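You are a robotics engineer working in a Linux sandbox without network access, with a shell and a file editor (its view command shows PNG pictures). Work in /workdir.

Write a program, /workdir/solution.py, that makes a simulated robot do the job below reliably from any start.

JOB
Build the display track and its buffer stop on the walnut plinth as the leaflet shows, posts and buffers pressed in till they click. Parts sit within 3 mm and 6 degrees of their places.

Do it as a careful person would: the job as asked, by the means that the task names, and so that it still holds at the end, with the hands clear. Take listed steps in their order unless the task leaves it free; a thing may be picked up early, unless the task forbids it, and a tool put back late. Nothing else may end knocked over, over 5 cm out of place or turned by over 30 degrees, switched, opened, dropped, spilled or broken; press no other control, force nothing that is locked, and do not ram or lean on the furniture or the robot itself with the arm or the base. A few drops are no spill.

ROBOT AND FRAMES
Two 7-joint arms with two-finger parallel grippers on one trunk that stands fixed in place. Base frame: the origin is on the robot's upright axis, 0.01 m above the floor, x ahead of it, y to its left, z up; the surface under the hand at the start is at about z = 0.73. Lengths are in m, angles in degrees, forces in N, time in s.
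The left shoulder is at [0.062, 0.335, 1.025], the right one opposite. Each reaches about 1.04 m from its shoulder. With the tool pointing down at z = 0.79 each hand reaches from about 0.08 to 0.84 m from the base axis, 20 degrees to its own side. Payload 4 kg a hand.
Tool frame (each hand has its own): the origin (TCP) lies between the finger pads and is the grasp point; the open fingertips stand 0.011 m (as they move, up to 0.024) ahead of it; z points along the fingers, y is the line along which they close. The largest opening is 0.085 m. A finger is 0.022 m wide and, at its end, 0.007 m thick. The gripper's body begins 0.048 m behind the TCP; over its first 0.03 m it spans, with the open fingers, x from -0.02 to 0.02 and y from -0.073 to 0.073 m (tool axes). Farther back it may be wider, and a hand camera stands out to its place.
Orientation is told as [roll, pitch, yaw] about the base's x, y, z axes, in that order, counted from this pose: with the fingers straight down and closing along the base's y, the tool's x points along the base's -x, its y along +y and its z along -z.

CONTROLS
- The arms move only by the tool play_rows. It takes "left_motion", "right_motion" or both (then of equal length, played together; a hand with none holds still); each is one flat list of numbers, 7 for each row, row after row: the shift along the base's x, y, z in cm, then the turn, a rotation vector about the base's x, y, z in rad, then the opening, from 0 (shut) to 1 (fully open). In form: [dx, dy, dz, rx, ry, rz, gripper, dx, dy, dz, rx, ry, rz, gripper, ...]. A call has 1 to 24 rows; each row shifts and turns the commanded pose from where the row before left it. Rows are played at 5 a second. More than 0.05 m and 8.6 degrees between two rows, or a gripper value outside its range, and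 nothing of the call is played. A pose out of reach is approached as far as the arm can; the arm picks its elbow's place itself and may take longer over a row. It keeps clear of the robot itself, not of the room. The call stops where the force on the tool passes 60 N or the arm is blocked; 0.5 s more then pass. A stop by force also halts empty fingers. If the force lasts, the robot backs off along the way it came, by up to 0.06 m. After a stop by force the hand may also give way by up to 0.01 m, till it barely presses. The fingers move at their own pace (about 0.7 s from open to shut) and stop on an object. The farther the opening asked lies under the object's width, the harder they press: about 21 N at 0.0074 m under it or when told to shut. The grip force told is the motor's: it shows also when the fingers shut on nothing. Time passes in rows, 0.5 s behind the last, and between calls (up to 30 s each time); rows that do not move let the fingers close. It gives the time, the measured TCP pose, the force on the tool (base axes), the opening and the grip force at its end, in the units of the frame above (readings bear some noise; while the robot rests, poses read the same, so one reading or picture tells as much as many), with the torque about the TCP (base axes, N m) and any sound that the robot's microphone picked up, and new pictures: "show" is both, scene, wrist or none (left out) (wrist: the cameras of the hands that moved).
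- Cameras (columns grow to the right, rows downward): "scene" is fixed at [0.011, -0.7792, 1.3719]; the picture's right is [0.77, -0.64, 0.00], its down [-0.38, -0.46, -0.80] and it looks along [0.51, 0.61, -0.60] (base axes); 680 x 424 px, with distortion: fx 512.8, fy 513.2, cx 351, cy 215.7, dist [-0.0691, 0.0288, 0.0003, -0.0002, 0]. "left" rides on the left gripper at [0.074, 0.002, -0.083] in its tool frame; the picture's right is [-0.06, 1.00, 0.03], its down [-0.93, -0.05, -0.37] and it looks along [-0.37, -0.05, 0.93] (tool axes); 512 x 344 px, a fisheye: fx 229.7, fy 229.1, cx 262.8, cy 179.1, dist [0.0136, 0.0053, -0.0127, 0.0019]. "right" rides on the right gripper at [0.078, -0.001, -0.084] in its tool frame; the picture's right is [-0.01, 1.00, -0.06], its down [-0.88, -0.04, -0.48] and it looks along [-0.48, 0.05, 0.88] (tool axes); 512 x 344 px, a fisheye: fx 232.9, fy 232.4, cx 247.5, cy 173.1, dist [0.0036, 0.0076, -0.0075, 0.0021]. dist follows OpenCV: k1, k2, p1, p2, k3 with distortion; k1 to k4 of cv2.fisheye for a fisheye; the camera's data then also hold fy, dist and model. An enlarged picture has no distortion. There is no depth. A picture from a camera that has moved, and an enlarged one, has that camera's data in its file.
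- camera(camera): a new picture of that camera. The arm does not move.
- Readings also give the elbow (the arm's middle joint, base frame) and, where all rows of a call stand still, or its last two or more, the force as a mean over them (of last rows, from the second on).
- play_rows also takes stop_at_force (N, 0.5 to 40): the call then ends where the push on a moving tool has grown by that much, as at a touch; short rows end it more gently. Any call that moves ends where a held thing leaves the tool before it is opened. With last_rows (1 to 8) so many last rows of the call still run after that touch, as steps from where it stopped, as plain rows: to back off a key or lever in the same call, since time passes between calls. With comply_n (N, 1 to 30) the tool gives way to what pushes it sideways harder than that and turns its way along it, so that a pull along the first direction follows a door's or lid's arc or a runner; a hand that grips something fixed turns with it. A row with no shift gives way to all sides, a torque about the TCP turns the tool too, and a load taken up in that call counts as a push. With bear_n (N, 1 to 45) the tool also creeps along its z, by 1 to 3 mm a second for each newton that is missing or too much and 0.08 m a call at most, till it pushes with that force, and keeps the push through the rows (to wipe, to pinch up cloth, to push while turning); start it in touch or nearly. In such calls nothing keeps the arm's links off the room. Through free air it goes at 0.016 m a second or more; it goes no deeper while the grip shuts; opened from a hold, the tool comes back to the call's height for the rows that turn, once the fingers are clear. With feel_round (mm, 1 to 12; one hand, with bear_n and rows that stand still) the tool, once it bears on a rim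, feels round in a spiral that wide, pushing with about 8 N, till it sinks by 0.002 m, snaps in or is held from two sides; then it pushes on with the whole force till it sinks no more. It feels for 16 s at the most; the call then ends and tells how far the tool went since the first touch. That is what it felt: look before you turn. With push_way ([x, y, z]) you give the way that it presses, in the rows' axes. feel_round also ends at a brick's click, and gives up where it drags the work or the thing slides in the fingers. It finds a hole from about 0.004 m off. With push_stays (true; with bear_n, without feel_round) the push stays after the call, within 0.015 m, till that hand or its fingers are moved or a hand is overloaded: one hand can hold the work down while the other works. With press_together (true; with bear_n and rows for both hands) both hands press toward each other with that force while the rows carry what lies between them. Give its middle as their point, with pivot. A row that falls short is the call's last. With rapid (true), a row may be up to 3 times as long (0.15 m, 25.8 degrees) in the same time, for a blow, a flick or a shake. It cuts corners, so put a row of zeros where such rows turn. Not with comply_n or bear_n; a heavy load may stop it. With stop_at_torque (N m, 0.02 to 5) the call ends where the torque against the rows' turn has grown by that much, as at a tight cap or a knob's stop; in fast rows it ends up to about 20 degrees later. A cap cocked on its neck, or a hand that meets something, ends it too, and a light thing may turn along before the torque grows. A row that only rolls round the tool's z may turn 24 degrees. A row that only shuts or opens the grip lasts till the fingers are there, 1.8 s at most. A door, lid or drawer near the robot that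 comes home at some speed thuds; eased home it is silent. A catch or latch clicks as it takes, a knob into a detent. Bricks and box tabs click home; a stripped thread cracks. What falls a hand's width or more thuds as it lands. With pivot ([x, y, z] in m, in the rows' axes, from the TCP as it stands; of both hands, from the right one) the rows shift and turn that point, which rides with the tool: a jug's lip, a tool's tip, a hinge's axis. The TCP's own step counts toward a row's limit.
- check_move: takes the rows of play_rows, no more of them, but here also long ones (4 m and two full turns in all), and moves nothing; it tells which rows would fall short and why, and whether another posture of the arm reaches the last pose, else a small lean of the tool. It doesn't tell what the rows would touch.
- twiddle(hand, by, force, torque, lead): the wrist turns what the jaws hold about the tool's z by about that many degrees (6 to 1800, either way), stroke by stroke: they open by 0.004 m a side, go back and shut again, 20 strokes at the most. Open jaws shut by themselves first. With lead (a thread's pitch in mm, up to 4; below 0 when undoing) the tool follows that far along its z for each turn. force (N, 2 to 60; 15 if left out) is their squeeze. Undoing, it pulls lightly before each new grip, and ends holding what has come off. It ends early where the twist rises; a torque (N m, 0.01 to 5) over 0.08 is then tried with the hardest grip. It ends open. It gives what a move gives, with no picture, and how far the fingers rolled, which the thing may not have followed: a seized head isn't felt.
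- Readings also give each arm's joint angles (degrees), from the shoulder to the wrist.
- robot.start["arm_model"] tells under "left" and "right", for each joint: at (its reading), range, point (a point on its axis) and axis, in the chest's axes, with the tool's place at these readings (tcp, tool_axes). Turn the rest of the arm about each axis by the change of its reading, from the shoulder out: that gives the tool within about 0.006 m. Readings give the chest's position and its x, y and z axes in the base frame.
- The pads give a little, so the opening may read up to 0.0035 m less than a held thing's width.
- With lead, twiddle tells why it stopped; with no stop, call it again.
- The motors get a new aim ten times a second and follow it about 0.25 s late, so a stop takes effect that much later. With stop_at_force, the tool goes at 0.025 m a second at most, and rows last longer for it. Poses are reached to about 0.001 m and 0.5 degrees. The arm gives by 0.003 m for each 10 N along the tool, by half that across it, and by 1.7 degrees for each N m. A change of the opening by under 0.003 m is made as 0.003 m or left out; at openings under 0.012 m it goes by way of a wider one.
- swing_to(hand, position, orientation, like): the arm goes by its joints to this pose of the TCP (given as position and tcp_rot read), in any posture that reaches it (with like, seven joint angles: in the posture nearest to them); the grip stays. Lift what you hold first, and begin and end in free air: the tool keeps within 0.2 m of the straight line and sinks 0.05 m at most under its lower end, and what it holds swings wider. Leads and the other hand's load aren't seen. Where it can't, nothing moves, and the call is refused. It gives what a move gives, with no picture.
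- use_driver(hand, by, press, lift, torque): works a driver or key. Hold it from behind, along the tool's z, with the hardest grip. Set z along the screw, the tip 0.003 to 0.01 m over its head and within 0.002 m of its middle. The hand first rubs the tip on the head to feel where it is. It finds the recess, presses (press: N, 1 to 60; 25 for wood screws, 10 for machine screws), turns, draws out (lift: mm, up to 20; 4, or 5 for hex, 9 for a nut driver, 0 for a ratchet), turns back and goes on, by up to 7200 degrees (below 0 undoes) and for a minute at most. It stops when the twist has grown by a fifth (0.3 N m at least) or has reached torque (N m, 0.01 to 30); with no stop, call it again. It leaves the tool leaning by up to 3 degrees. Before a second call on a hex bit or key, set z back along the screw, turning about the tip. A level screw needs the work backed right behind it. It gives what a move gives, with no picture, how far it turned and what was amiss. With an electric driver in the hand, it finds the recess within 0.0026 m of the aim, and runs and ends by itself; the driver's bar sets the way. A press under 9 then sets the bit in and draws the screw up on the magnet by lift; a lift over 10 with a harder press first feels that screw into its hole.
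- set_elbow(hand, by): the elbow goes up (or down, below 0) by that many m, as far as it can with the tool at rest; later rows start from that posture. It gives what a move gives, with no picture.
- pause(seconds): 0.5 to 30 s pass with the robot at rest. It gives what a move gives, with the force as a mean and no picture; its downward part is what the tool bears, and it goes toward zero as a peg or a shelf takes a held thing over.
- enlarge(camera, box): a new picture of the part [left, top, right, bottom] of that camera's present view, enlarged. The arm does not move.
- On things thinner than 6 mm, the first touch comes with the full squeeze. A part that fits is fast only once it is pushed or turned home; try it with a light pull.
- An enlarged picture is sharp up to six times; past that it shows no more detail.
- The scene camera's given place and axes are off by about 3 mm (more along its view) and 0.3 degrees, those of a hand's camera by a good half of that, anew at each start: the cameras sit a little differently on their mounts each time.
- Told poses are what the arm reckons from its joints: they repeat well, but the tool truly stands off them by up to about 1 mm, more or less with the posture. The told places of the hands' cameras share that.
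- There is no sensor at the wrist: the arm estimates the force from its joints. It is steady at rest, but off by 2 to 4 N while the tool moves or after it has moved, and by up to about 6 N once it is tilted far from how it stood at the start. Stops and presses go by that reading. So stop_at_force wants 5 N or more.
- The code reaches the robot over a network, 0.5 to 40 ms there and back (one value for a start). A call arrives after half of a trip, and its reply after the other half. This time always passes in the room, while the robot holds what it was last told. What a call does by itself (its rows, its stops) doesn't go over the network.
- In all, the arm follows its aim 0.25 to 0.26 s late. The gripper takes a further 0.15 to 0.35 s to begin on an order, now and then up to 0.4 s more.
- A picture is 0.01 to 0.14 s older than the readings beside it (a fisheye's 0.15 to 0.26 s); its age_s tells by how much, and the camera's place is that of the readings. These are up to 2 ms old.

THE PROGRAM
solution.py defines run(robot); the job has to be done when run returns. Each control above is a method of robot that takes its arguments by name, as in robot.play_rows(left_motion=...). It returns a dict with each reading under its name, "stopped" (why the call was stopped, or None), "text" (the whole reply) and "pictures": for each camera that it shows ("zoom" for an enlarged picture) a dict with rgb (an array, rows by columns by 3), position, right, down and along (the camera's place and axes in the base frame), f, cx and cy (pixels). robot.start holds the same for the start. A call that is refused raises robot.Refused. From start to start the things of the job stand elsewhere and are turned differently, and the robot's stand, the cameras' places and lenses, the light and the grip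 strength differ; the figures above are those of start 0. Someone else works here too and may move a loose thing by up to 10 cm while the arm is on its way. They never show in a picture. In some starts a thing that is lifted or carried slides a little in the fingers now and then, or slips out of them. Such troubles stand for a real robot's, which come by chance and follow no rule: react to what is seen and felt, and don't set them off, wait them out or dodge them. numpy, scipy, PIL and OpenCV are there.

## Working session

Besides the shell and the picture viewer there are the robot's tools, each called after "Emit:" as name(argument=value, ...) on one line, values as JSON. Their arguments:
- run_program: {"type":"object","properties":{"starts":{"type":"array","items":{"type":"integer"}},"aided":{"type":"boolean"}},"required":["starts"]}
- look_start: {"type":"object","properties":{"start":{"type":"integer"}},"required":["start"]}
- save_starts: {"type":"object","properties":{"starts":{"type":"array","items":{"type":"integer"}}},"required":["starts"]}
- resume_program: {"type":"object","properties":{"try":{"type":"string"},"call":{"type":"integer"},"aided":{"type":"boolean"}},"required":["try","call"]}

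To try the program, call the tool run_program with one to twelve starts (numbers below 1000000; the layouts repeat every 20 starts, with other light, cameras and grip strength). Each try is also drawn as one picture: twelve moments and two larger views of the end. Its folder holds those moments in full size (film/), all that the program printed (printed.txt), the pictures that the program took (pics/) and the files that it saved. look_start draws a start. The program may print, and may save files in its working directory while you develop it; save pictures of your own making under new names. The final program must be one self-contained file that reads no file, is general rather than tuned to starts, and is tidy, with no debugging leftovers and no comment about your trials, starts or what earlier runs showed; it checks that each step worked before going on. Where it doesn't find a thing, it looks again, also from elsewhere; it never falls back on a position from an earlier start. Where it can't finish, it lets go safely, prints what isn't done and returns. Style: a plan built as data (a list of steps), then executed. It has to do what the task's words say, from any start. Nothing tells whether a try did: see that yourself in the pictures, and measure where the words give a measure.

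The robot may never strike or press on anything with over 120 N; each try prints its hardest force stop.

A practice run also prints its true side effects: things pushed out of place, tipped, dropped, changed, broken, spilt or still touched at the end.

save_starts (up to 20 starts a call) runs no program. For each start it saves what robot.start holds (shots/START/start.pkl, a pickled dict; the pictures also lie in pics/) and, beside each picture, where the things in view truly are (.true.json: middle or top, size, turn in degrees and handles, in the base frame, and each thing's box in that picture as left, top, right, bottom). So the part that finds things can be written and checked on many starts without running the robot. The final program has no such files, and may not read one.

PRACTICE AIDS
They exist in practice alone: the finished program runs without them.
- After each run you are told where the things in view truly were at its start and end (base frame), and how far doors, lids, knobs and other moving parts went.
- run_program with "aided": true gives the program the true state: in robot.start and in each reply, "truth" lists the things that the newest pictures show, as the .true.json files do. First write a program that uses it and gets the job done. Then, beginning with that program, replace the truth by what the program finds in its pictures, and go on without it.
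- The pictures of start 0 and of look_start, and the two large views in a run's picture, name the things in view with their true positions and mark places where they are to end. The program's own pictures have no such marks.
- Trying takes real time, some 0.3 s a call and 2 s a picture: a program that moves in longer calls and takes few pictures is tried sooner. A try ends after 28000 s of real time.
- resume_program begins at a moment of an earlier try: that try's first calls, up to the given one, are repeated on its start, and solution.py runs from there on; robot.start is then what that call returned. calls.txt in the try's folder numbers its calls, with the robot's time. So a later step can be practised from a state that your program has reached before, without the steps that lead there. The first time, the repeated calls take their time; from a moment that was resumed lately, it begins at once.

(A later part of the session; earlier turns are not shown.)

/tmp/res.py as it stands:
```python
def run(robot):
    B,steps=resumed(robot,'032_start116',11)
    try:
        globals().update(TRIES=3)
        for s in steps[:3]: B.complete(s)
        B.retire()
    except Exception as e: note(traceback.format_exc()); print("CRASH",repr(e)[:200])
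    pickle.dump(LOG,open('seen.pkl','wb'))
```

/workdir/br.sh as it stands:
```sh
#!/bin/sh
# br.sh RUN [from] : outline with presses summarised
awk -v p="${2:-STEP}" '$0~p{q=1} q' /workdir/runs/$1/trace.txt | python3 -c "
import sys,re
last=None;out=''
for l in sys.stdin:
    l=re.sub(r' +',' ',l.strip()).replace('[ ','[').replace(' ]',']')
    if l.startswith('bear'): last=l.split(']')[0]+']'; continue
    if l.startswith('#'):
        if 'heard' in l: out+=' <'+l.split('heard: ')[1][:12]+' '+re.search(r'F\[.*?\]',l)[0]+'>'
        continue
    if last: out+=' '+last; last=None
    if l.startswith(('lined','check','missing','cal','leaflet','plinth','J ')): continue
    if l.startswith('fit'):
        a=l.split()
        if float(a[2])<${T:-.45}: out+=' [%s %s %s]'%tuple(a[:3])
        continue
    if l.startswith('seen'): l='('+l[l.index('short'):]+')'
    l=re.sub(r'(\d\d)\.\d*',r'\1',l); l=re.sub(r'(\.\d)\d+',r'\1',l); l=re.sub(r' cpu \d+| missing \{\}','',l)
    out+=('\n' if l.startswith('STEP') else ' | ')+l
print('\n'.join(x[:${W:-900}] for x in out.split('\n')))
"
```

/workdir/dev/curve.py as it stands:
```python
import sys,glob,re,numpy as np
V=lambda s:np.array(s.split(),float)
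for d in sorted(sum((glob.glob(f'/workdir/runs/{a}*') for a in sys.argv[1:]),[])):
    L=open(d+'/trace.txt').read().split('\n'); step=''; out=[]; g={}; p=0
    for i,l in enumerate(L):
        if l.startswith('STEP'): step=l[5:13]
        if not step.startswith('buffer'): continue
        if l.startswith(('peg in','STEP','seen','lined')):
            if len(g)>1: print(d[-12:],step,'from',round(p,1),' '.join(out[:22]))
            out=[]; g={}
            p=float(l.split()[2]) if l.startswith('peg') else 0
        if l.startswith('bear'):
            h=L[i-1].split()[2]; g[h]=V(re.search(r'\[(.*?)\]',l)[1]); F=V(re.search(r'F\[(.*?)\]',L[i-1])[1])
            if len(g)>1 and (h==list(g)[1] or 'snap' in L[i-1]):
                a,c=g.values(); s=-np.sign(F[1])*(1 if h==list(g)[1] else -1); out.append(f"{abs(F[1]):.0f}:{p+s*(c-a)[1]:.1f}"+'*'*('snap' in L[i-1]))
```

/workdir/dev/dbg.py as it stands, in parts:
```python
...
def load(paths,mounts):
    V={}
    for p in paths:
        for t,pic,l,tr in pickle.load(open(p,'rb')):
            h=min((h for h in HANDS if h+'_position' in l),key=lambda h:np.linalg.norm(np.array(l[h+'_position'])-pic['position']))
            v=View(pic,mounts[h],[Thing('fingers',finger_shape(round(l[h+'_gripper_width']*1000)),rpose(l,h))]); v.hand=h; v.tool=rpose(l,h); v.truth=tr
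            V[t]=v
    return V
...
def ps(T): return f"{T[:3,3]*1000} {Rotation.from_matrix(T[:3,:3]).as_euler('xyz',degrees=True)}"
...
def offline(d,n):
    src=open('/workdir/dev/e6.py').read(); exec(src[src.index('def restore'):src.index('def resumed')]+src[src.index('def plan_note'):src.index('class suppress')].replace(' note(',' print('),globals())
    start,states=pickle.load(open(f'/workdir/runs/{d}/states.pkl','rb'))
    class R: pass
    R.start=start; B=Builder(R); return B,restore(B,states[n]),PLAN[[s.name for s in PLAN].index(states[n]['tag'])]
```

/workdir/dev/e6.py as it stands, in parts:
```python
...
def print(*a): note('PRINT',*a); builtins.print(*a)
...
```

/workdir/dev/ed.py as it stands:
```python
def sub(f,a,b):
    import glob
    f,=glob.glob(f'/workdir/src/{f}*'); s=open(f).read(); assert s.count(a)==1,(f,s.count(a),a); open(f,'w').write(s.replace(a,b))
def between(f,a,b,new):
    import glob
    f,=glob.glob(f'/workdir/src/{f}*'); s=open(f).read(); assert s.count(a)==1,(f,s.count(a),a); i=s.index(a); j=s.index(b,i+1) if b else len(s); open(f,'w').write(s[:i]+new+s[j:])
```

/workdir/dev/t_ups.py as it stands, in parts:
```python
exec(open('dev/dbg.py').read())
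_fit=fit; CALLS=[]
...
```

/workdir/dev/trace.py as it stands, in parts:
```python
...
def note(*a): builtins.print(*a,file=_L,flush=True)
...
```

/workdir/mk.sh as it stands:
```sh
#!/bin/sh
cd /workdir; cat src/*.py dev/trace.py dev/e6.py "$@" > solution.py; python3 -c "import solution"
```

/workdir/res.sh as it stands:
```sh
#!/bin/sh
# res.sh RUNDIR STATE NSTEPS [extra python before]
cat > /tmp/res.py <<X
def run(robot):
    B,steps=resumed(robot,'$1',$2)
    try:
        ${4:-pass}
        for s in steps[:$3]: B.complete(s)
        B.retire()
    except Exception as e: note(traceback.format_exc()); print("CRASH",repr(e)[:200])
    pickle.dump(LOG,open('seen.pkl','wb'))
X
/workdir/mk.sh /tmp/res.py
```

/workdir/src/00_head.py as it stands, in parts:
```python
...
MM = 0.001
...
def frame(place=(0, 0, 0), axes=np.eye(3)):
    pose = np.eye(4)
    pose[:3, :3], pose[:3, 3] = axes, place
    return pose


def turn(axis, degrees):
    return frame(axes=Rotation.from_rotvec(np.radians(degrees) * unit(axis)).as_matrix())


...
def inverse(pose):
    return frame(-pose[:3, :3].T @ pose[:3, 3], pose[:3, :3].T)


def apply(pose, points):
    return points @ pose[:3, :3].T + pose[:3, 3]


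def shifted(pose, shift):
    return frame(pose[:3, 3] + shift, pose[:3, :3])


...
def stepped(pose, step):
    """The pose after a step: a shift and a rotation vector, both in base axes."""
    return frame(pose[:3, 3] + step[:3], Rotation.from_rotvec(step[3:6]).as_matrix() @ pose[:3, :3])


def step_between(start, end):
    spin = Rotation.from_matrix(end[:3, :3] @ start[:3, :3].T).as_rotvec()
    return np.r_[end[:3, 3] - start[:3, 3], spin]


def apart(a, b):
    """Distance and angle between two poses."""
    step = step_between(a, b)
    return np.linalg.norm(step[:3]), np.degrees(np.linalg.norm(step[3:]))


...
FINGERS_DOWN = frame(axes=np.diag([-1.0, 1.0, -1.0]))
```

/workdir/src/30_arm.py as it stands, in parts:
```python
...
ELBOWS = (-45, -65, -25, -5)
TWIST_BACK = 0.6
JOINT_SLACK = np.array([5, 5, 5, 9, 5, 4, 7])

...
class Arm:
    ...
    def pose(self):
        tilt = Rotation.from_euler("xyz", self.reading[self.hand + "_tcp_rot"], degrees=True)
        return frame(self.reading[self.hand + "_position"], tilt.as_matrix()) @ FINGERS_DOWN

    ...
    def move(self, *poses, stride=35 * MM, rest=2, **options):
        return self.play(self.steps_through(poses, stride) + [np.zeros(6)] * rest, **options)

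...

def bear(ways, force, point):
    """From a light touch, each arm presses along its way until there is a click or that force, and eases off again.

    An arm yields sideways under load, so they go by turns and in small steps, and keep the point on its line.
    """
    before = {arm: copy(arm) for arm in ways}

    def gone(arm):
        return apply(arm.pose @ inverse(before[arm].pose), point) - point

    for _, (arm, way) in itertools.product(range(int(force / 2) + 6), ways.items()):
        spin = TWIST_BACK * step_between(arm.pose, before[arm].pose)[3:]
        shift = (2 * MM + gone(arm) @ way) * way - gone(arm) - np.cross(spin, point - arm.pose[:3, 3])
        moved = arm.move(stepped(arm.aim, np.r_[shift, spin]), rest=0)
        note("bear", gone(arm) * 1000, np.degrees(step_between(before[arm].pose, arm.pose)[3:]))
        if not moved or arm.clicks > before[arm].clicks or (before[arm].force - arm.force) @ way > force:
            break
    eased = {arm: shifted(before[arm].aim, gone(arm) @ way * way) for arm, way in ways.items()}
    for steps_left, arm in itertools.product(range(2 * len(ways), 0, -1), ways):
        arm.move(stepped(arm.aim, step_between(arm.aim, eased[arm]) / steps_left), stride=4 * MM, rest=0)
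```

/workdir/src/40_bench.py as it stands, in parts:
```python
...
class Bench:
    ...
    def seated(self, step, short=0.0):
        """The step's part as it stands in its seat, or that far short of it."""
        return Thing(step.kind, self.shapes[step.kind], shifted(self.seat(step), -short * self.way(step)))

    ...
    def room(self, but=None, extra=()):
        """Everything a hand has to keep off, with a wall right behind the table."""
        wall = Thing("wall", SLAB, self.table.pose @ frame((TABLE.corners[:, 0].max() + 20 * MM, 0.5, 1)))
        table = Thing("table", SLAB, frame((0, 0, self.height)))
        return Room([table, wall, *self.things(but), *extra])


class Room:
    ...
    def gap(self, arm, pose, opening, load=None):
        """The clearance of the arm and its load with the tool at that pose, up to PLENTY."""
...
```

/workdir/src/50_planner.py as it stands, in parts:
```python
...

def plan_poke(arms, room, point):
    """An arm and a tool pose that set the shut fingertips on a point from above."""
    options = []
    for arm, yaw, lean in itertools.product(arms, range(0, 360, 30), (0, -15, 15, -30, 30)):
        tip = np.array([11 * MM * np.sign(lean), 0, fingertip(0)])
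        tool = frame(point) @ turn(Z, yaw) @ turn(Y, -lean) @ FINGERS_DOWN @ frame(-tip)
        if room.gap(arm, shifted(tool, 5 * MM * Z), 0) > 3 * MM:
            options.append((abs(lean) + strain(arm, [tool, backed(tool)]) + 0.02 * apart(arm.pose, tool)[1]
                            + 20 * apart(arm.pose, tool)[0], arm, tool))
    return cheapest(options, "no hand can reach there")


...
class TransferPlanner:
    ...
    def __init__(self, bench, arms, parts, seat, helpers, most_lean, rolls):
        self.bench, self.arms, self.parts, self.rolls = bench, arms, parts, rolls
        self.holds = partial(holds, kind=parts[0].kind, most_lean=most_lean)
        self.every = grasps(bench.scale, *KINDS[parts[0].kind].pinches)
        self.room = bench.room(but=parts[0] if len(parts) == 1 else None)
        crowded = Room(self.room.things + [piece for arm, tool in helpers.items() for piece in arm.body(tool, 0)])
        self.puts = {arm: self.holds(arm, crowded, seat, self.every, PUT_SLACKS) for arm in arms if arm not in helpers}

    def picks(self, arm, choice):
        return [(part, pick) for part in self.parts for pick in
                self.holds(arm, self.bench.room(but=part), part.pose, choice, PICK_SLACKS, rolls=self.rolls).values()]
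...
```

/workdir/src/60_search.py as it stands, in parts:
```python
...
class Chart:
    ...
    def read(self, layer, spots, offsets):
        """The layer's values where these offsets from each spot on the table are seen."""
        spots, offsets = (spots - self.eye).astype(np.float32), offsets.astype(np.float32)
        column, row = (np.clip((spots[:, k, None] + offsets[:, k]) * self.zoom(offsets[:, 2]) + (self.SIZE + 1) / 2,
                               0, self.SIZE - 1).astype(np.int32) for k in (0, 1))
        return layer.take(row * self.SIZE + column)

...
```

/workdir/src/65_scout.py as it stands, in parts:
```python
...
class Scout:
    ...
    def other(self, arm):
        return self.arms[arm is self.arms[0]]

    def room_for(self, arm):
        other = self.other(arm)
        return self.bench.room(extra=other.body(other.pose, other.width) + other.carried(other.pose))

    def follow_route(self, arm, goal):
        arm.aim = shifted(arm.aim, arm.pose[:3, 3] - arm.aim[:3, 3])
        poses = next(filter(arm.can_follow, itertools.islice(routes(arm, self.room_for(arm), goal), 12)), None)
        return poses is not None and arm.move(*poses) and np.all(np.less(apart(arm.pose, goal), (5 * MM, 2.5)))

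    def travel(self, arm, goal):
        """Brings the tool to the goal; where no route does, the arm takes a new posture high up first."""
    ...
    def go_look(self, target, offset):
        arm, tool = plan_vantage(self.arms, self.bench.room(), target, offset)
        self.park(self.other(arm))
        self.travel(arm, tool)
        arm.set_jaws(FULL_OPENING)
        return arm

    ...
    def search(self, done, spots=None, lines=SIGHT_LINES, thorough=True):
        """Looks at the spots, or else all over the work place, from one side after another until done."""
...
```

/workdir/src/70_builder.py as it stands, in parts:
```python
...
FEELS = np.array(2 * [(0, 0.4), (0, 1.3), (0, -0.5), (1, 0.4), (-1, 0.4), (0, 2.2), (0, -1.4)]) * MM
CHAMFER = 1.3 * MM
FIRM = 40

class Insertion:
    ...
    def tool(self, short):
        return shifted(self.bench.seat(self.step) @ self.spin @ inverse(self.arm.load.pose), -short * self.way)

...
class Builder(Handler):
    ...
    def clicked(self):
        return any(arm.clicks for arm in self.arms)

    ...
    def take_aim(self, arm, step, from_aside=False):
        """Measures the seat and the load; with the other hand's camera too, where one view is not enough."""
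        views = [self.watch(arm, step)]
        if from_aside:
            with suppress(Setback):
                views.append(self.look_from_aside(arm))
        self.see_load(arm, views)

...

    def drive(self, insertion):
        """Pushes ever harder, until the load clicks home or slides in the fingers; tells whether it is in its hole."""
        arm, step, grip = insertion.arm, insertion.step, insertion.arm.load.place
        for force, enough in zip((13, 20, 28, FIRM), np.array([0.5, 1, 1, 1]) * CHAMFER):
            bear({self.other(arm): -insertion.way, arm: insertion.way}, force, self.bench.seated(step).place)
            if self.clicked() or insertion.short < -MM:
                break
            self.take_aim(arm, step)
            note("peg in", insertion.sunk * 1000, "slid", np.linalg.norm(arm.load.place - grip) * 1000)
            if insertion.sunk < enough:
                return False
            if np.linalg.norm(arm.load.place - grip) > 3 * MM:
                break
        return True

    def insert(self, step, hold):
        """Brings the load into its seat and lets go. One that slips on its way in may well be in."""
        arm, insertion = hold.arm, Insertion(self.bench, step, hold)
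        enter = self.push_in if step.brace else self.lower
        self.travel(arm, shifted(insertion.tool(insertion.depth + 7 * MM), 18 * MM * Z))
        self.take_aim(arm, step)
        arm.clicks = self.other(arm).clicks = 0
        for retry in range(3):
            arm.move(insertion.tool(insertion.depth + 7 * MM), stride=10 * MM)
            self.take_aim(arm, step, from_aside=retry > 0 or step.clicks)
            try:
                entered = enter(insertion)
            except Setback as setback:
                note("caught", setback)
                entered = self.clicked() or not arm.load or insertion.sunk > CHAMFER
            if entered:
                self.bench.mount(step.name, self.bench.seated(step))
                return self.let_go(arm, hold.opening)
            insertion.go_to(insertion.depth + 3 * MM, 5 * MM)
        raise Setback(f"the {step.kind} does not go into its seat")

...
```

View /tmp/m.png

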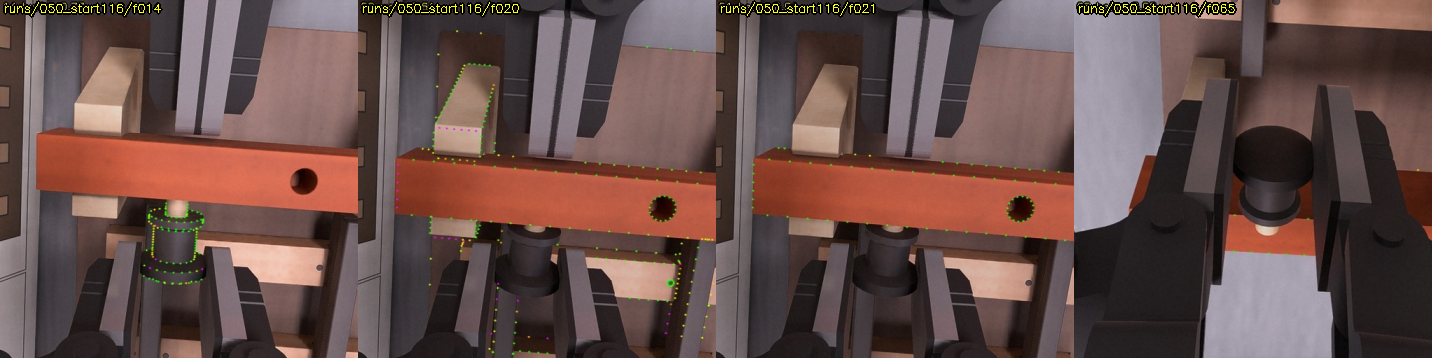

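```bash
cd /workdir && grep -E "#(49[4-9]|50[0-3]) " runs/050_start116/trace.txt | sed 's/  */ /g' | cut -c1-330; grep -n "NO ROUTE" -B6 -A8 runs/050_start116/trace.txt | sed 's/  */ /g' | cut -c1-220
```

```text
 #494 t640 r n1 d[-0.76 1.88 -0.44] -> [685.6 -55. 819.8] F[ 11.2 -26.4 4. ] w0.0 g24.0 J7 83.4 | 
 #495 t641 l n1 d[ 0.06 -1.89 1.1 ] -> [673. 8.2 832.2] F[ 0.1 0.7 -0.1] w18.7 g33.9 J7 79.1 | stops so far: 1 stopped in row 1 (left hand): the arm was blocked; the commanded pose is now the measured one
 #496 t642 r n2 d[ 3.26 -5.5 0.56] -> [688.4 -59.6 820.8] F[0.9 1. 1.9] w0.0 g28.3 J7 83.5 | stops so far: 1
 #497 t642 l n1 d[0.04 0.1 0.2 ] -> [673.4 8.6 831. ] F[ 0.6 -2.3 -0.5] w18.7 g34.5 J7 79.7 | stops so far: 1
 #498 t643 r n1 d[-1.15 2.37 -0.49] -> [687.4 -56.5 819.6] F[1.5 1. 1.7] w0.0 g27.9 J7 83.2 | stops so far: 1
 #499 t644 l n1 d[0.04 0.1 0.2 ] -> [673.3 9.3 831.4] F[ 0.2 -2. -1.1] w18.7 g34.1 J7 79.7 | stops so far: 1
 #500 t645 r n1 d[-1.15 2.37 -0.49] -> [686. -55.2 819.3] F[2.8 1.9 1.9] w0.0 g27.5 J7 82.9 | stops so far: 1
 #501 t645 l n1 d[0.04 0.1 0.2 ] -> [673.5 9.5 831.3] F[-0.6 -0.4 -0.3] w18.7 g33.9 J7 79.7 | stops so far: 1
 #502 t646 r n1 d[-1.15 2.37 -0.49] -> [686.3 -54. 819.3] F[ 3.3 -1.2 1.6] w0.0 g23.7 J7 83.3 | stops so far: 1
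 #503 t647 l n1 d[0.04 0.1 0.2 ] -> [673.1 10.1 831.6] F[-0.8 2.6 -0.3] w18.7 g33.7 J7 80.0 | stops so far: 1
402- fit70 beam 0.88 moved [-0.16 -0.18 -0.06] [-0.08 -0.06 0.08]
403- #635 t821 r n20 d[173.82 411.23 -6.33] -> [495.4 -91. 972.2] F[-1.4 -2.3 -0.2] w84.8 g0.1 J7 -8.5 | stops so far: 1
404- fit71 work 0.53 moved [ 0.45 0.67 -1.38] [-0.57 -0.25 -0.15]
405- fit72 buffer 0.62 moved [ 0.06 -0.76 0.07] [-0.12 -0.03 -0.06]
406- #637 t825 r n7 d[0. 0. 0.] -> [495.4 -91. 972. ] F[-1.4 -2.3 -0.1] w0.0 g27.6 J7 -8.6 | stops so far: 1
407- check: right hand would fall short: row 18, 19, 20, 21, 22, 23, 24 (row 18: joint 5, 7 at its end (1 is at the shoulder); short by 0.006 m and 11.0 degrees; another posture of the arm reaches the last pose)
408:NO ROUTE right [495.4 -91. 972. ] [ 179.4 51.8 -150. ] [639.52 -92.42 828.47] [-180. 60. -76.76]
409- check: right hand would fall short: row 5 (row 5: joint 4 at its end (1 is at the shoulder); short by 0.023 m and 0.0 degrees; another posture of the arm reaches the last pose)
410- check: right hand would fall short: row 14, 15, 16, 17, 18, 19, 20, 21, 22, 23, 24 (row 14: joint 4, 5, 7 at its end (1 is at the shoulder); short by 0.005 m and 8.0 degrees; another posture of the arm reaches the l
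411- check: right hand would fall short: row 12 (row 12: joint 4 at its end (1 is at the shoulder); short by 0.007 m and 0.0 degrees; another posture of the arm reaches the last pose)
412- check: right hand would fall short: row 15, 16, 17, 18, 19, 20, 21, 22, 23, 24 (row 15: joint 5, 7 at its end (1 is at the shoulder); short by 0.013 m and 24.0 degrees; another posture of the arm reaches the last po
413- check: right hand would fall short: row 5, 6, 7, 8, 9, 10 (row 5: joint 4 at its end (1 is at the shoulder); short by 0.022 m and 0.0 degrees; another posture of the arm reaches the last pose)
414- check: right hand would fall short: row 7, 8, 9, 10, 11, 12, 13, 14, 15, 16, 17, 18, 19, 20, 21, 22, 23, 24 (row 7: joint 1, 4 at its end (1 is at the shoulder); short by 0.001 m and 4.0 degrees; another posture of 
415- #646 t833 r n16 d[ -95.4 -209. 28.37] -> [ 401. -301.3 1001.5] F[-1.3 -3.4 -0.3] w0.0 g27.9 J7 -8.6 | stops so far: 1
416- #647 t840 r n1 d[0 0 0] -> [ 400.1 -300.4 1000.5] F[-0.8 0.2 1.2] w0.0 g27.8 J7 13.6 | stops so far: 1
```

```bash
cd /workdir && python3 - <<'E'
import re,glob,numpy as np
np.set_printoptions(precision=1,suppress=True)
V=lambda s:np.array([float(x) for x in s.split()])
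for f in sorted(glob.glob('runs/0[3-5]*/trace.txt')):
    L=open(f).read().split('\n'); acc={}
    for a,b in zip(L,L[1:]):
        m=re.search(r'#(\d+) t\d+ (\w) n(\d+) d\[(.*?)\].*-> \[(.*?)\] F\[(.*?)\]',a)
        if not m: continue
        h=m[2]
        if not b.startswith('bear'):
            if h in acc:
                e=acc.pop(h)
                if np.linalg.norm(e[2])>27 or e[4]: print(f[5:17],h,e[5],'err %.1f'%np.linalg.norm(e[2]),'rotsum',e[1],'F %.0f'%e[3],'BLOCKED'*e[4])
            continue
        g=re.findall(r'\[(.*?)\]',b)
        if len(g)<2: continue
        e=acc.setdefault(h,[0,0,0,0,0,0]); e[0]=e[0]+V(m[4]); e[1]=e[1]+V(g[1]); e[2]=e[0]-V(g[0]); e[3]=max(e[3],np.linalg.norm(V(m[6]))); e[4]=int('blocked' in a); e[5]=m[1]
E
```

```text
032_start115 r 481 err 40.3 rotsum [-21.3  -5.8 -31.1] F 38 BLOCKED
032_start115 l 480 err 29.6 rotsum [24.9  4.3 15.9] F 31 
032_start115 l 580 err 31.0 rotsum [19.   4.3  3.2] F 23 BLOCKED
032_start115 r 682 err 38.6 rotsum [-17.2  -5.3 -23.6] F 28 BLOCKED
032_start115 l 779 err 33.3 rotsum [14.5 -2.4 10.1] F 25 BLOCKED
032_start116 r 449 err 28.5 rotsum [ -1.9  -3.4 -18.4] F 32 
032_start116 l 448 err 27.0 rotsum [16.1  3.2  5.8] F 28 
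032_start116 l 484 err 30.0 rotsum [-2.7 -9.4 -0.6] F 34 
032_start116 r 584 err 32.6 rotsum [ -3.6  -0.3 -22.3] F 40 
032_start116 l 585 err 36.3 rotsum [29.5  1.9 12.5] F 31 BLOCKED
032_start116 r 630 err 38.9 rotsum [-13.1  -5.4 -24. ] F 38 BLOCKED
032_start116 l 629 err 32.2 rotsum [29.   8.6  7.4] F 37 
032_start117 r 543 err 31.3 rotsum [ -6.   -6.1 -28.3] F 34 
032_start117 l 544 err 35.4 rotsum [21.6 10.7 -2.2] F 29 BLOCKED
032_start117 r 585 err 28.8 rotsum [-13.4  -1.8 -24. ] F 34 
032_start117 l 586 err 34.5 rotsum [22.3 11.5  6.7] F 29 BLOCKED
043_start115 r 565 err 27.9 rotsum [ -7.2  -4.6 -14.3] F 35 
043_start115 l 564 err 30.1 rotsum [15.   4.8  7.6] F 26 
048_start115 r 569 err 27.6 rotsum [-9.2 -0.8 -9.9] F 33 
048_start115 l 568 err 28.4 rotsum [ 8.5  1.8 14. ] F 33 
048_start115 r 631 err 28.2 rotsum [ 3.1 -9.   0.4] F 36 
049_start116 r 539 err 38.0 rotsum [ -9.1  -5.8 -30.6] F 38 BLOCKED
049_start116 l 538 err 30.2 rotsum [23.3 11.1  6.5] F 36 
049_start116 r 603 err 42.6 rotsum [ -2.9  -5.5 -28.4] F 42 BLOCKED
049_start116 l 602 err 38.7 rotsum [16.6  3.1 21.1] F 46 
049_start116 r 667 err 32.7 rotsum [ -4.3  -3.1 -16.6] F 35 
049_start116 l 668 err 28.4 rotsum [12.   3.7 12.6] F 37 
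050_start116 l 495 err 32.9 rotsum [6.3 1.7 0.6] F 27 BLOCKED
050_start116 r 547 err 27.7 rotsum [ 0.1 -0.3 -3. ] F 33 
050_start116 r 579 err 30.1 rotsum [ 1.5 -1.9 -0.1] F 35 
```

```bash
cd /workdir && export OMP_NUM_THREADS=1 && python3 - <<'E'
exec(open('dev/ed.py').read())
between('30','def bear(','    eased =','''def bear(ways, force, point, travel=20 * MM):
    """From a light touch, the arms press along their ways up to a click, that force or that travel, and ease off again.

    An arm bends sideways under load, so they go by turns, in steps that keep the point on its line and the tool square.
    """
    before = {arm: copy(arm) for arm in ways}

    def gone(arm):
        return apply(arm.pose @ inverse(before[arm].pose), point) - point

    for _, (arm, way) in itertools.product(range(20), ways.items()):
        spin = 0.6 * step_between(arm.pose, before[arm].pose)[3:]
        shift = (1.4 * MM + gone(arm) @ way) * way - gone(arm) - np.cross(spin, point - arm.pose[:3, 3])
        moved = arm.move(stepped(arm.aim, np.r_[shift, spin] + 0.15 * step_between(arm.pose, arm.aim)), rest=0)
        note("bear", gone(arm) * 1000, np.degrees(step_between(before[arm].pose, arm.pose)[3:]))
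        if (not moved or arm.clicks > before[arm].clicks or (before[arm].force - arm.force) @ way > force
                or sum(gone(arm) @ way for arm, way in ways.items()) > travel):
            break
''')
sub('30','TWIST_BACK = 0.6\n','')
sub('70','''            bear({self.other(arm): -insertion.way, arm: insertion.way}, force, self.bench.seated(step).place)
            if self.clicked() or insertion.short < -MM:
                break
''','''            bear({self.other(arm): -insertion.way, arm: insertion.way}, force, self.bench.seated(step).place, insertion.short + MM)
            if self.clicked():
                break
''')
sub('50','''for arm in arms if arm not in helpers}
''','''for arm in arms if arm not in helpers}
        if helpers:
            self.puts = {arm: camera_first(puts) for arm, puts in self.puts.items()}
''')
sub('50','''def plan_poke(''','''def camera_first(options):
    """Of some holds, those with the camera on the side of the part's peg, where it sees the hole; if there are any."""
    return {grasp: hold for grasp, hold in options.items() if grasp.tool[2, 0] < 0} or options


def plan_poke(''')
E
./res.sh 032_start117 10 4 "globals().update(TRIES=3)"
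```

```text
(no output)
```

Emit:
resume_program(try="032_start117", call=347)

```text
start 117: the program ran to its end; ended at 1151 s after 550 calls; force stops 0; side effects: none; picture: runs/051_start117/film.png
truly, at the start (base frame, m): walnut track plinth middle [0.563, 0.113, 0.752], turned -76.0 degrees; oak sleeper middle [0.631, 0.367, 0.75], turned 85.0 degrees; oak sleeper middle [0.402, 0.36, 0.75], turned 99.0 degrees; oak sleeper middle [0.495, -0.133, 0.75], turned -155.0 degrees; oak sleeper middle [0.513, 0.414, 0.75], turned -178.0 degrees; oak sleeper middle [0.51, 0.314, 0.75], turned -82.0 degrees; oak sleeper middle [0.63, 0.538, 0.75], turned -9.0 degrees; black rail middle [0.432, 0.05, 0.756], turned -76.0 degrees; black rail middle [0.466, 0.059, 0.756], turned -76.0 degrees; red stop beam middle [0.41, 0.462, 0.749], turned 86.0 degrees; brass stop lantern middle [0.82, -0.099, 0.76], turned -66.0 degrees; buffer stop post middle [0.671, -0.154, 0.784], turned 84.0 degrees; buffer stop post middle [0.723, -0.16, 0.784], turned 84.0 degrees; black buffer middle [0.47, -0.184, 0.75], turned -88.0 degrees; black buffer middle [0.832, -0.151, 0.75], turned 34.0 degrees; grooved rail holder middle [0.449, 0.055, 0.748], turned -76.0 degrees
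truly, at the end (base frame, m): walnut track plinth middle [0.556, 0.114, 0.752], turned -75.0 degrees; oak sleeper middle [0.575, 0.042, 0.764], turned -75.0 degrees; oak sleeper middle [0.522, 0.241, 0.764], turned -75.0 degrees; oak sleeper middle [0.564, 0.082, 0.764], turned -75.0 degrees; oak sleeper middle [0.543, 0.161, 0.764], turned 105.0 degrees; oak sleeper middle [0.532, 0.201, 0.764], turned -75.0 degrees; oak sleeper middle [0.554, 0.122, 0.764], turned 105.0 degrees; black rail middle [0.516, 0.131, 0.774], turned -75.0 degrees; black rail middle [0.581, 0.149, 0.774], turned -75.0 degrees; red stop beam middle [0.586, 0.003, 0.816], turned -165.0 degrees; brass stop lantern middle [0.586, 0.004, 0.836], turned -109.0 degrees; buffer stop post middle [0.635, 0.006, 0.788], turned -75.0 degrees; buffer stop post middle [0.541, -0.019, 0.788], turned -75.0 degrees; black buffer middle [0.61, 0.021, 0.816], turned -168.0 degrees; black buffer middle [0.556, 0.006, 0.816], turned 17.0 degrees; black pin cap middle [0.351, 0.617, 0.75], turned -134.0 degrees
beam: the right hand has no free way
lantern: the lantern slipped out of the fingers
```

```bash
cd /workdir && W=2000 T=.37 ./br.sh 051_start117 | head -12; python3 dev/curve.py 051; grep -c blocked runs/051_start117/trace.txt
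```

```text
STEP beam call 347 state 0 | PLAN beam at [411 463 750] up [-0.0 1. 0.0] left lean 15 c64 -> right lean 0 c0 MEET [439 350 817] | NO ROUTE right [545 -18 865] [179 0.1 103] [320 -500 982] [180 0. 90] | PRINT beam: the right hand has no free way
STEP beam call 355 state 1 | PLAN beam at [411 463 750] up [-0.0 1. 0.0] left lean 15 c64 -> right lean 0 c0 MEET [438 352 817] [fit2 beam 0.02] [fit3 beam 0.02] | FOUND state 2 | PLAN beam at [357 449 750] up [-0. 1. 0.0] left lean 1 c51 -> right lean 15 c13 MEET [438 352 817] | (short 2.6 off 2.9) [fit33 beam 0.13] | (short 0.0 off 1.1)
STEP buffer 1 call 414 state 3 | PLAN buffer at [467 -181 750] up [0.9 -0. 0.1] left lean 4 c10 -> left lean 15 c10 [fit35 buffer 0.31] | PLAN buffer at [471 -184 750] up [0.9 -0. 0.1] left lean 4 c10 -> left lean 15 c10 | peg in 0.1 | peg in -0.1 | peg in 0.3 | peg in 0.1 | peg in 0.9 bear [0.85 -2.01 0.03] | peg in 2.4 slid 0.1 bear [0.71 -2.54 0.23] | peg in 4.2 slid 0.5 bear [-2.83 5.38 -0.14] | peg in 3.8 slid 1.2 bear [-3.39 5.32 -1.45] [fit73 work 0.19] | peg in 3.3 slid 2.0 [fit81 buffer 0.29] [fit83 buffer 0.29] [fit89 buffer 0.30] | (short 4.1 off 1.1) | SQUEEZE call 568 state 4 <snap stops s F[4.8 -29.4 2.1]> bear [1. -0.1 -0.1] [fit100 beam 0.18] | (short 0.5 off 1.0)
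STEP buffer 2 call 629 state 5 | PLAN buffer at [832 -150 750] up [0.9 -0. 0.1] right lean 19 c20 -> right lean 19 c10 STOP [524 -124 755] [0. -78 0.] | FOUND state 6 | PLAN buffer at [519 -123 750] up [0.9 -0. 0.1] left lean 4 c9 -> left lean 15 c10 | peg in 0.5 | peg in 0.0 | peg in 0.9 bear [0.7 -1.49 0.13] | peg in 2.6 slid 0.3 bear [0.23 -1.21 -0.07] | peg in 3.9 slid 0.5 bear [-4.75 10.65 0.17] [fit130 work 0.14] | peg in 14 slid 2.0 bear [-0.69 2.01 -0.43] | peg in 14 slid 1.9 [fit153 buffer 0.29] | (short 3.9 off 3.1) | SQUEEZE call 775 state 7 <snap stops s F[14.1 -41.8 5.4]> bear [0.5 0.6 -0.2] [fit164 beam 0.28] | (short -0.0 off 1.0)
STEP lantern call 840 state 8 | PLAN lantern at [820 -98 760] up [0. 0. 1.] right lean 30 c12 -> right lean 30 c12 | PRINT lantern: the lantern slipped out of the fingers
STEP lantern call 860 state 9 missing {'lantern': 1} | FOUND state 10 | PLAN lantern at [814 -98 760] up [-0. -0. 1.] right lean 30 c12 -> right lean 30 c12 | (short 0.0 off 0.2)
051_start117 buffer 1 from 0.9 7:0.9 8:0.6 11:1.6 14:2.0
051_start117 buffer 1 from 2.4 5:2.6 8:2.7 11:2.7 15:3.3 17:3.4 20:4.6 25:5.2
051_start117 buffer 1 from 4.3 6:4.2 8:4.5 11:4.6 14:4.8 18:4.9 22:4.9 27:5.1 28:5.3
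051_start117 buffer 1 from 3.9 10:5.8 12:5.8 16:6.0 20:6.2 24:6.6 27:6.4 28:6.5 2:5.9
051_start117 buffer 1 from 0 3:2.1 5:1.9 7:1.9 9:2.6 12:2.5 16:2.9 19:2.5 23:2.8 28:3.6 29:5.0* 0:1.3 0:1.2 1:1.3 0:-1.2 0:-1.2 1:1.2 0:1.2 0:1.0 1:1.0 0:1.1
051_start117 buffer 2 from 1.0 8:0.5 11:1.0 12:1.8 16:1.9
051_start117 buffer 2 from 2.6 6:2.6 8:2.8 11:2.9 16:3.1 19:4.0 23:4.4
051_start117 buffer 2 from 4.0 6:4.3 9:4.4 12:4.5 16:4.8 19:4.7 24:5.1 27:5.0 26:5.6
051_start117 buffer 2 from 0 3:2.0 5:1.8 7:2.0 10:2.9 12:2.5 16:2.6 19:3.2 24:3.0 28:3.2 34:2.8 40:2.9 42:4.5*
1
```

```bash
cd /workdir && export OMP_NUM_THREADS=1 && head -22 runs/051_start117/trace.txt | sed 's/  */ /g' | cut -c1-200; python3 - <<'E'
exec(open('dev/ed.py').read())
between('70','    def drive(','    def insert(','''    def drive(self, insertion):
        """Pushes ever harder, until the load clicks home or is deep enough to be let go; tells whether it is in its hole."""
        arm, step, grip = insertion.arm, insertion.step, insertion.arm.load.place
        for force, least, enough in DRIVES:
            bear({self.other(arm): -insertion.way, arm: insertion.way}, force, self.bench.seated(step).place, insertion.short + MM)
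            if self.clicked():
                break
            self.take_aim(arm, step)
            note("peg in", insertion.sunk * 1000, "slid", np.linalg.norm(arm.load.place - grip) * 1000)
            if insertion.sunk < least * MM:
                return False
            if insertion.sunk > enough * MM or np.linalg.norm(arm.load.place - grip) > 3 * MM:
                break
        return True

''')
sub('70','CHAMFER = 1.3 * MM\n','DRIVES = [(12, 0.6, np.inf), (21, 1.3, 3.6), (26, 1.3, 0)]\nCHAMFER = 1.3 * MM\n')
exec(open('dev/dbg.py').read())
B,b,step=offline('051_start117',0)
arm=B.arms[1]; room=B.room_for(arm)
print(arm.joints, arm.width, room.gap(arm,arm.pose,arm.width), [room.gap(arm,shifted(arm.pose,h*MM*Z),arm.width) for h in (10,20,40,80)], ps(B.arms[0].pose))
E
```

```text
STEP beam call 347 state 0 cpu 1 missing {}
PLAN beam at [411.58 463.51 750.5 ] up [-0.01 1. 0.01] left lean 15 c64 -> right lean 0 c0 MEET [439.05 350.35 817.98] 
NO ROUTE right [545.8 -18.1 865.5] [179.9 0.1 103.2] [ 320. -500. 982.98] [180. 0. 90.]
PRINT beam: the right hand has no free way
 #348 t466 l n1 d[0. 0. 0.] -> [437.1 30.7 947.7] F[ 0. 0.8 -1.7] w85.3 g0.1 J7 -10.8 | 
 #349 t467 r n1 d[0. 0. 0.] -> [545.7 -18.1 865.1] F[ 2. -3.1 -0.5] w18.0 g0.3 J7 57.5 | 
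 #351 t472 l n22 d[-117.1 469.3 35.28] -> [320.3 500.5 983.1] F[ 0. -0.3 -0.8] w85.3 g0.0 J7 85.9 | 
 #353 t474 r n8 d[ 6.89 76.99 134.41] -> [ 552.4 58.7 1000.1] F[ 1.3 -0.9 -0.5] w18.0 g0.0 J7 18.3 | 
 #354 t477 r n6 d[0. 0. 0.] -> [ 552.4 58.7 1000. ] F[ 1.3 -0.9 -0.5] w85.3 g0.1 J7 18.3 | 
 fit1 work 0.72 moved [-0.42 1.73 0.85] [ 0.13 -0.11 -0.07]
STEP beam call 355 state 1 cpu 7 missing {}
PLAN beam at [411.58 463.51 750.5 ] up [-0.01 1. 0.01] left lean 15 c64 -> right lean 0 c0 MEET [438.68 352.09 817.98] 
 #357 t486 r n20 d[-232.4 -558.7 -17.02] -> [ 319.7 -500.5 983.8] F[ 2.2 0.6 -0.8] w85.3 g0.0 J7 122.8 | 
 #358 t488 l n6 d[0. 0. 0.] -> [320. 500.4 983.3] F[ 0.1 0.3 -1.1] w34.1 g0.1 J7 85.9 | 
 #360 t491 l n8 d[ 95.49 12.59 -169.65] -> [415.4 512.2 812.6] F[-0.4 0.8 0.4] w34.1 g0.0 J7 86.0 | 
 fit2 beam 0.02 moved [-0.06 0.15 -0.04] [-0.02 -0. 0.28]
 fit3 beam 0.02 moved [-4.54 0.7 -0.64] [ 1.04 -0.03 4.54]
 #363 t493 l n7 d[ 19.25 24.47 166.35] -> [434.4 536.9 980. ] F[-0.3 -0.2 0.5] w34.1 g0.0 J7 87.7 | 
 #364 t495 l n6 d[0. 0. 0.] -> [434.5 536.8 979.9] F[-0.4 -0.2 0.6] w85.3 g0.0 J7 87.7 | 
J beam slot0 score 0.83 at [357.43 449.78 750.09] up [-0. 1. 0.01] n0
FOUND state 2
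PLAN beam at [357.43 449.78 750.09] up [-0. 1. 0.01] left lean 1 c51 -> right lean 15 c13 MEET [438.68 352.09 817.98] 
[ 20.8  47.7 -23.5  71.8  19.3  64.2  57.5] 0.018 0.019067364524919528 [0.02, 0.02, np.float64(0.012548074043096989), 0.02] [437.1  30.5 947.6] [-144.3   36.5 -143. ]
```

```bash
cd /workdir && export OMP_NUM_THREADS=1 && python3 - <<'E'
exec(open('dev/ed.py').read())
between('65','    def park(','    def go_look(','''    def berth(self, arm):
        return frame((0.32, 0.5 * arm.side, self.bench.height + 0.24)) @ turn(Z, 90 * arm.side) @ FINGERS_DOWN

    def park(self, arm):
        """Takes the arm to its own side; the other one goes first if it is in the way."""
        if apart(arm.pose, self.berth(arm))[0] > 20 * MM and not self.follow_route(arm, self.berth(arm)):
            self.follow_route(self.other(arm), self.berth(self.other(arm)))
            self.travel(arm, self.berth(arm))

''')
E
cp -r src src_bak051; ./mk.sh; cat dev/ok.py | head -50
```

```text
# summary of a run from its trace: python3 dev/ok.py 023
import sys,glob,re
for d in sorted(glob.glob(f'/workdir/runs/{sys.argv[1]}_*')):
    t=open(d+'/trace.txt').read()
    calls=re.findall(r'#(\d+) t(\d+)',t)[-1]
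    print(d.split('/')[-1],'calls',calls,'cpu',re.findall(r'cpu (\d+)',t)[-1:], 'snaps',t.count('snap'),'thud',t.count('thud'),'noroute',t.count('NO ROUTE'),'supp',t.count('suppressed'),'none',t.count('PLAN none'),'meet',t.count('MEET'),'stop',t.count('STOP'))
```

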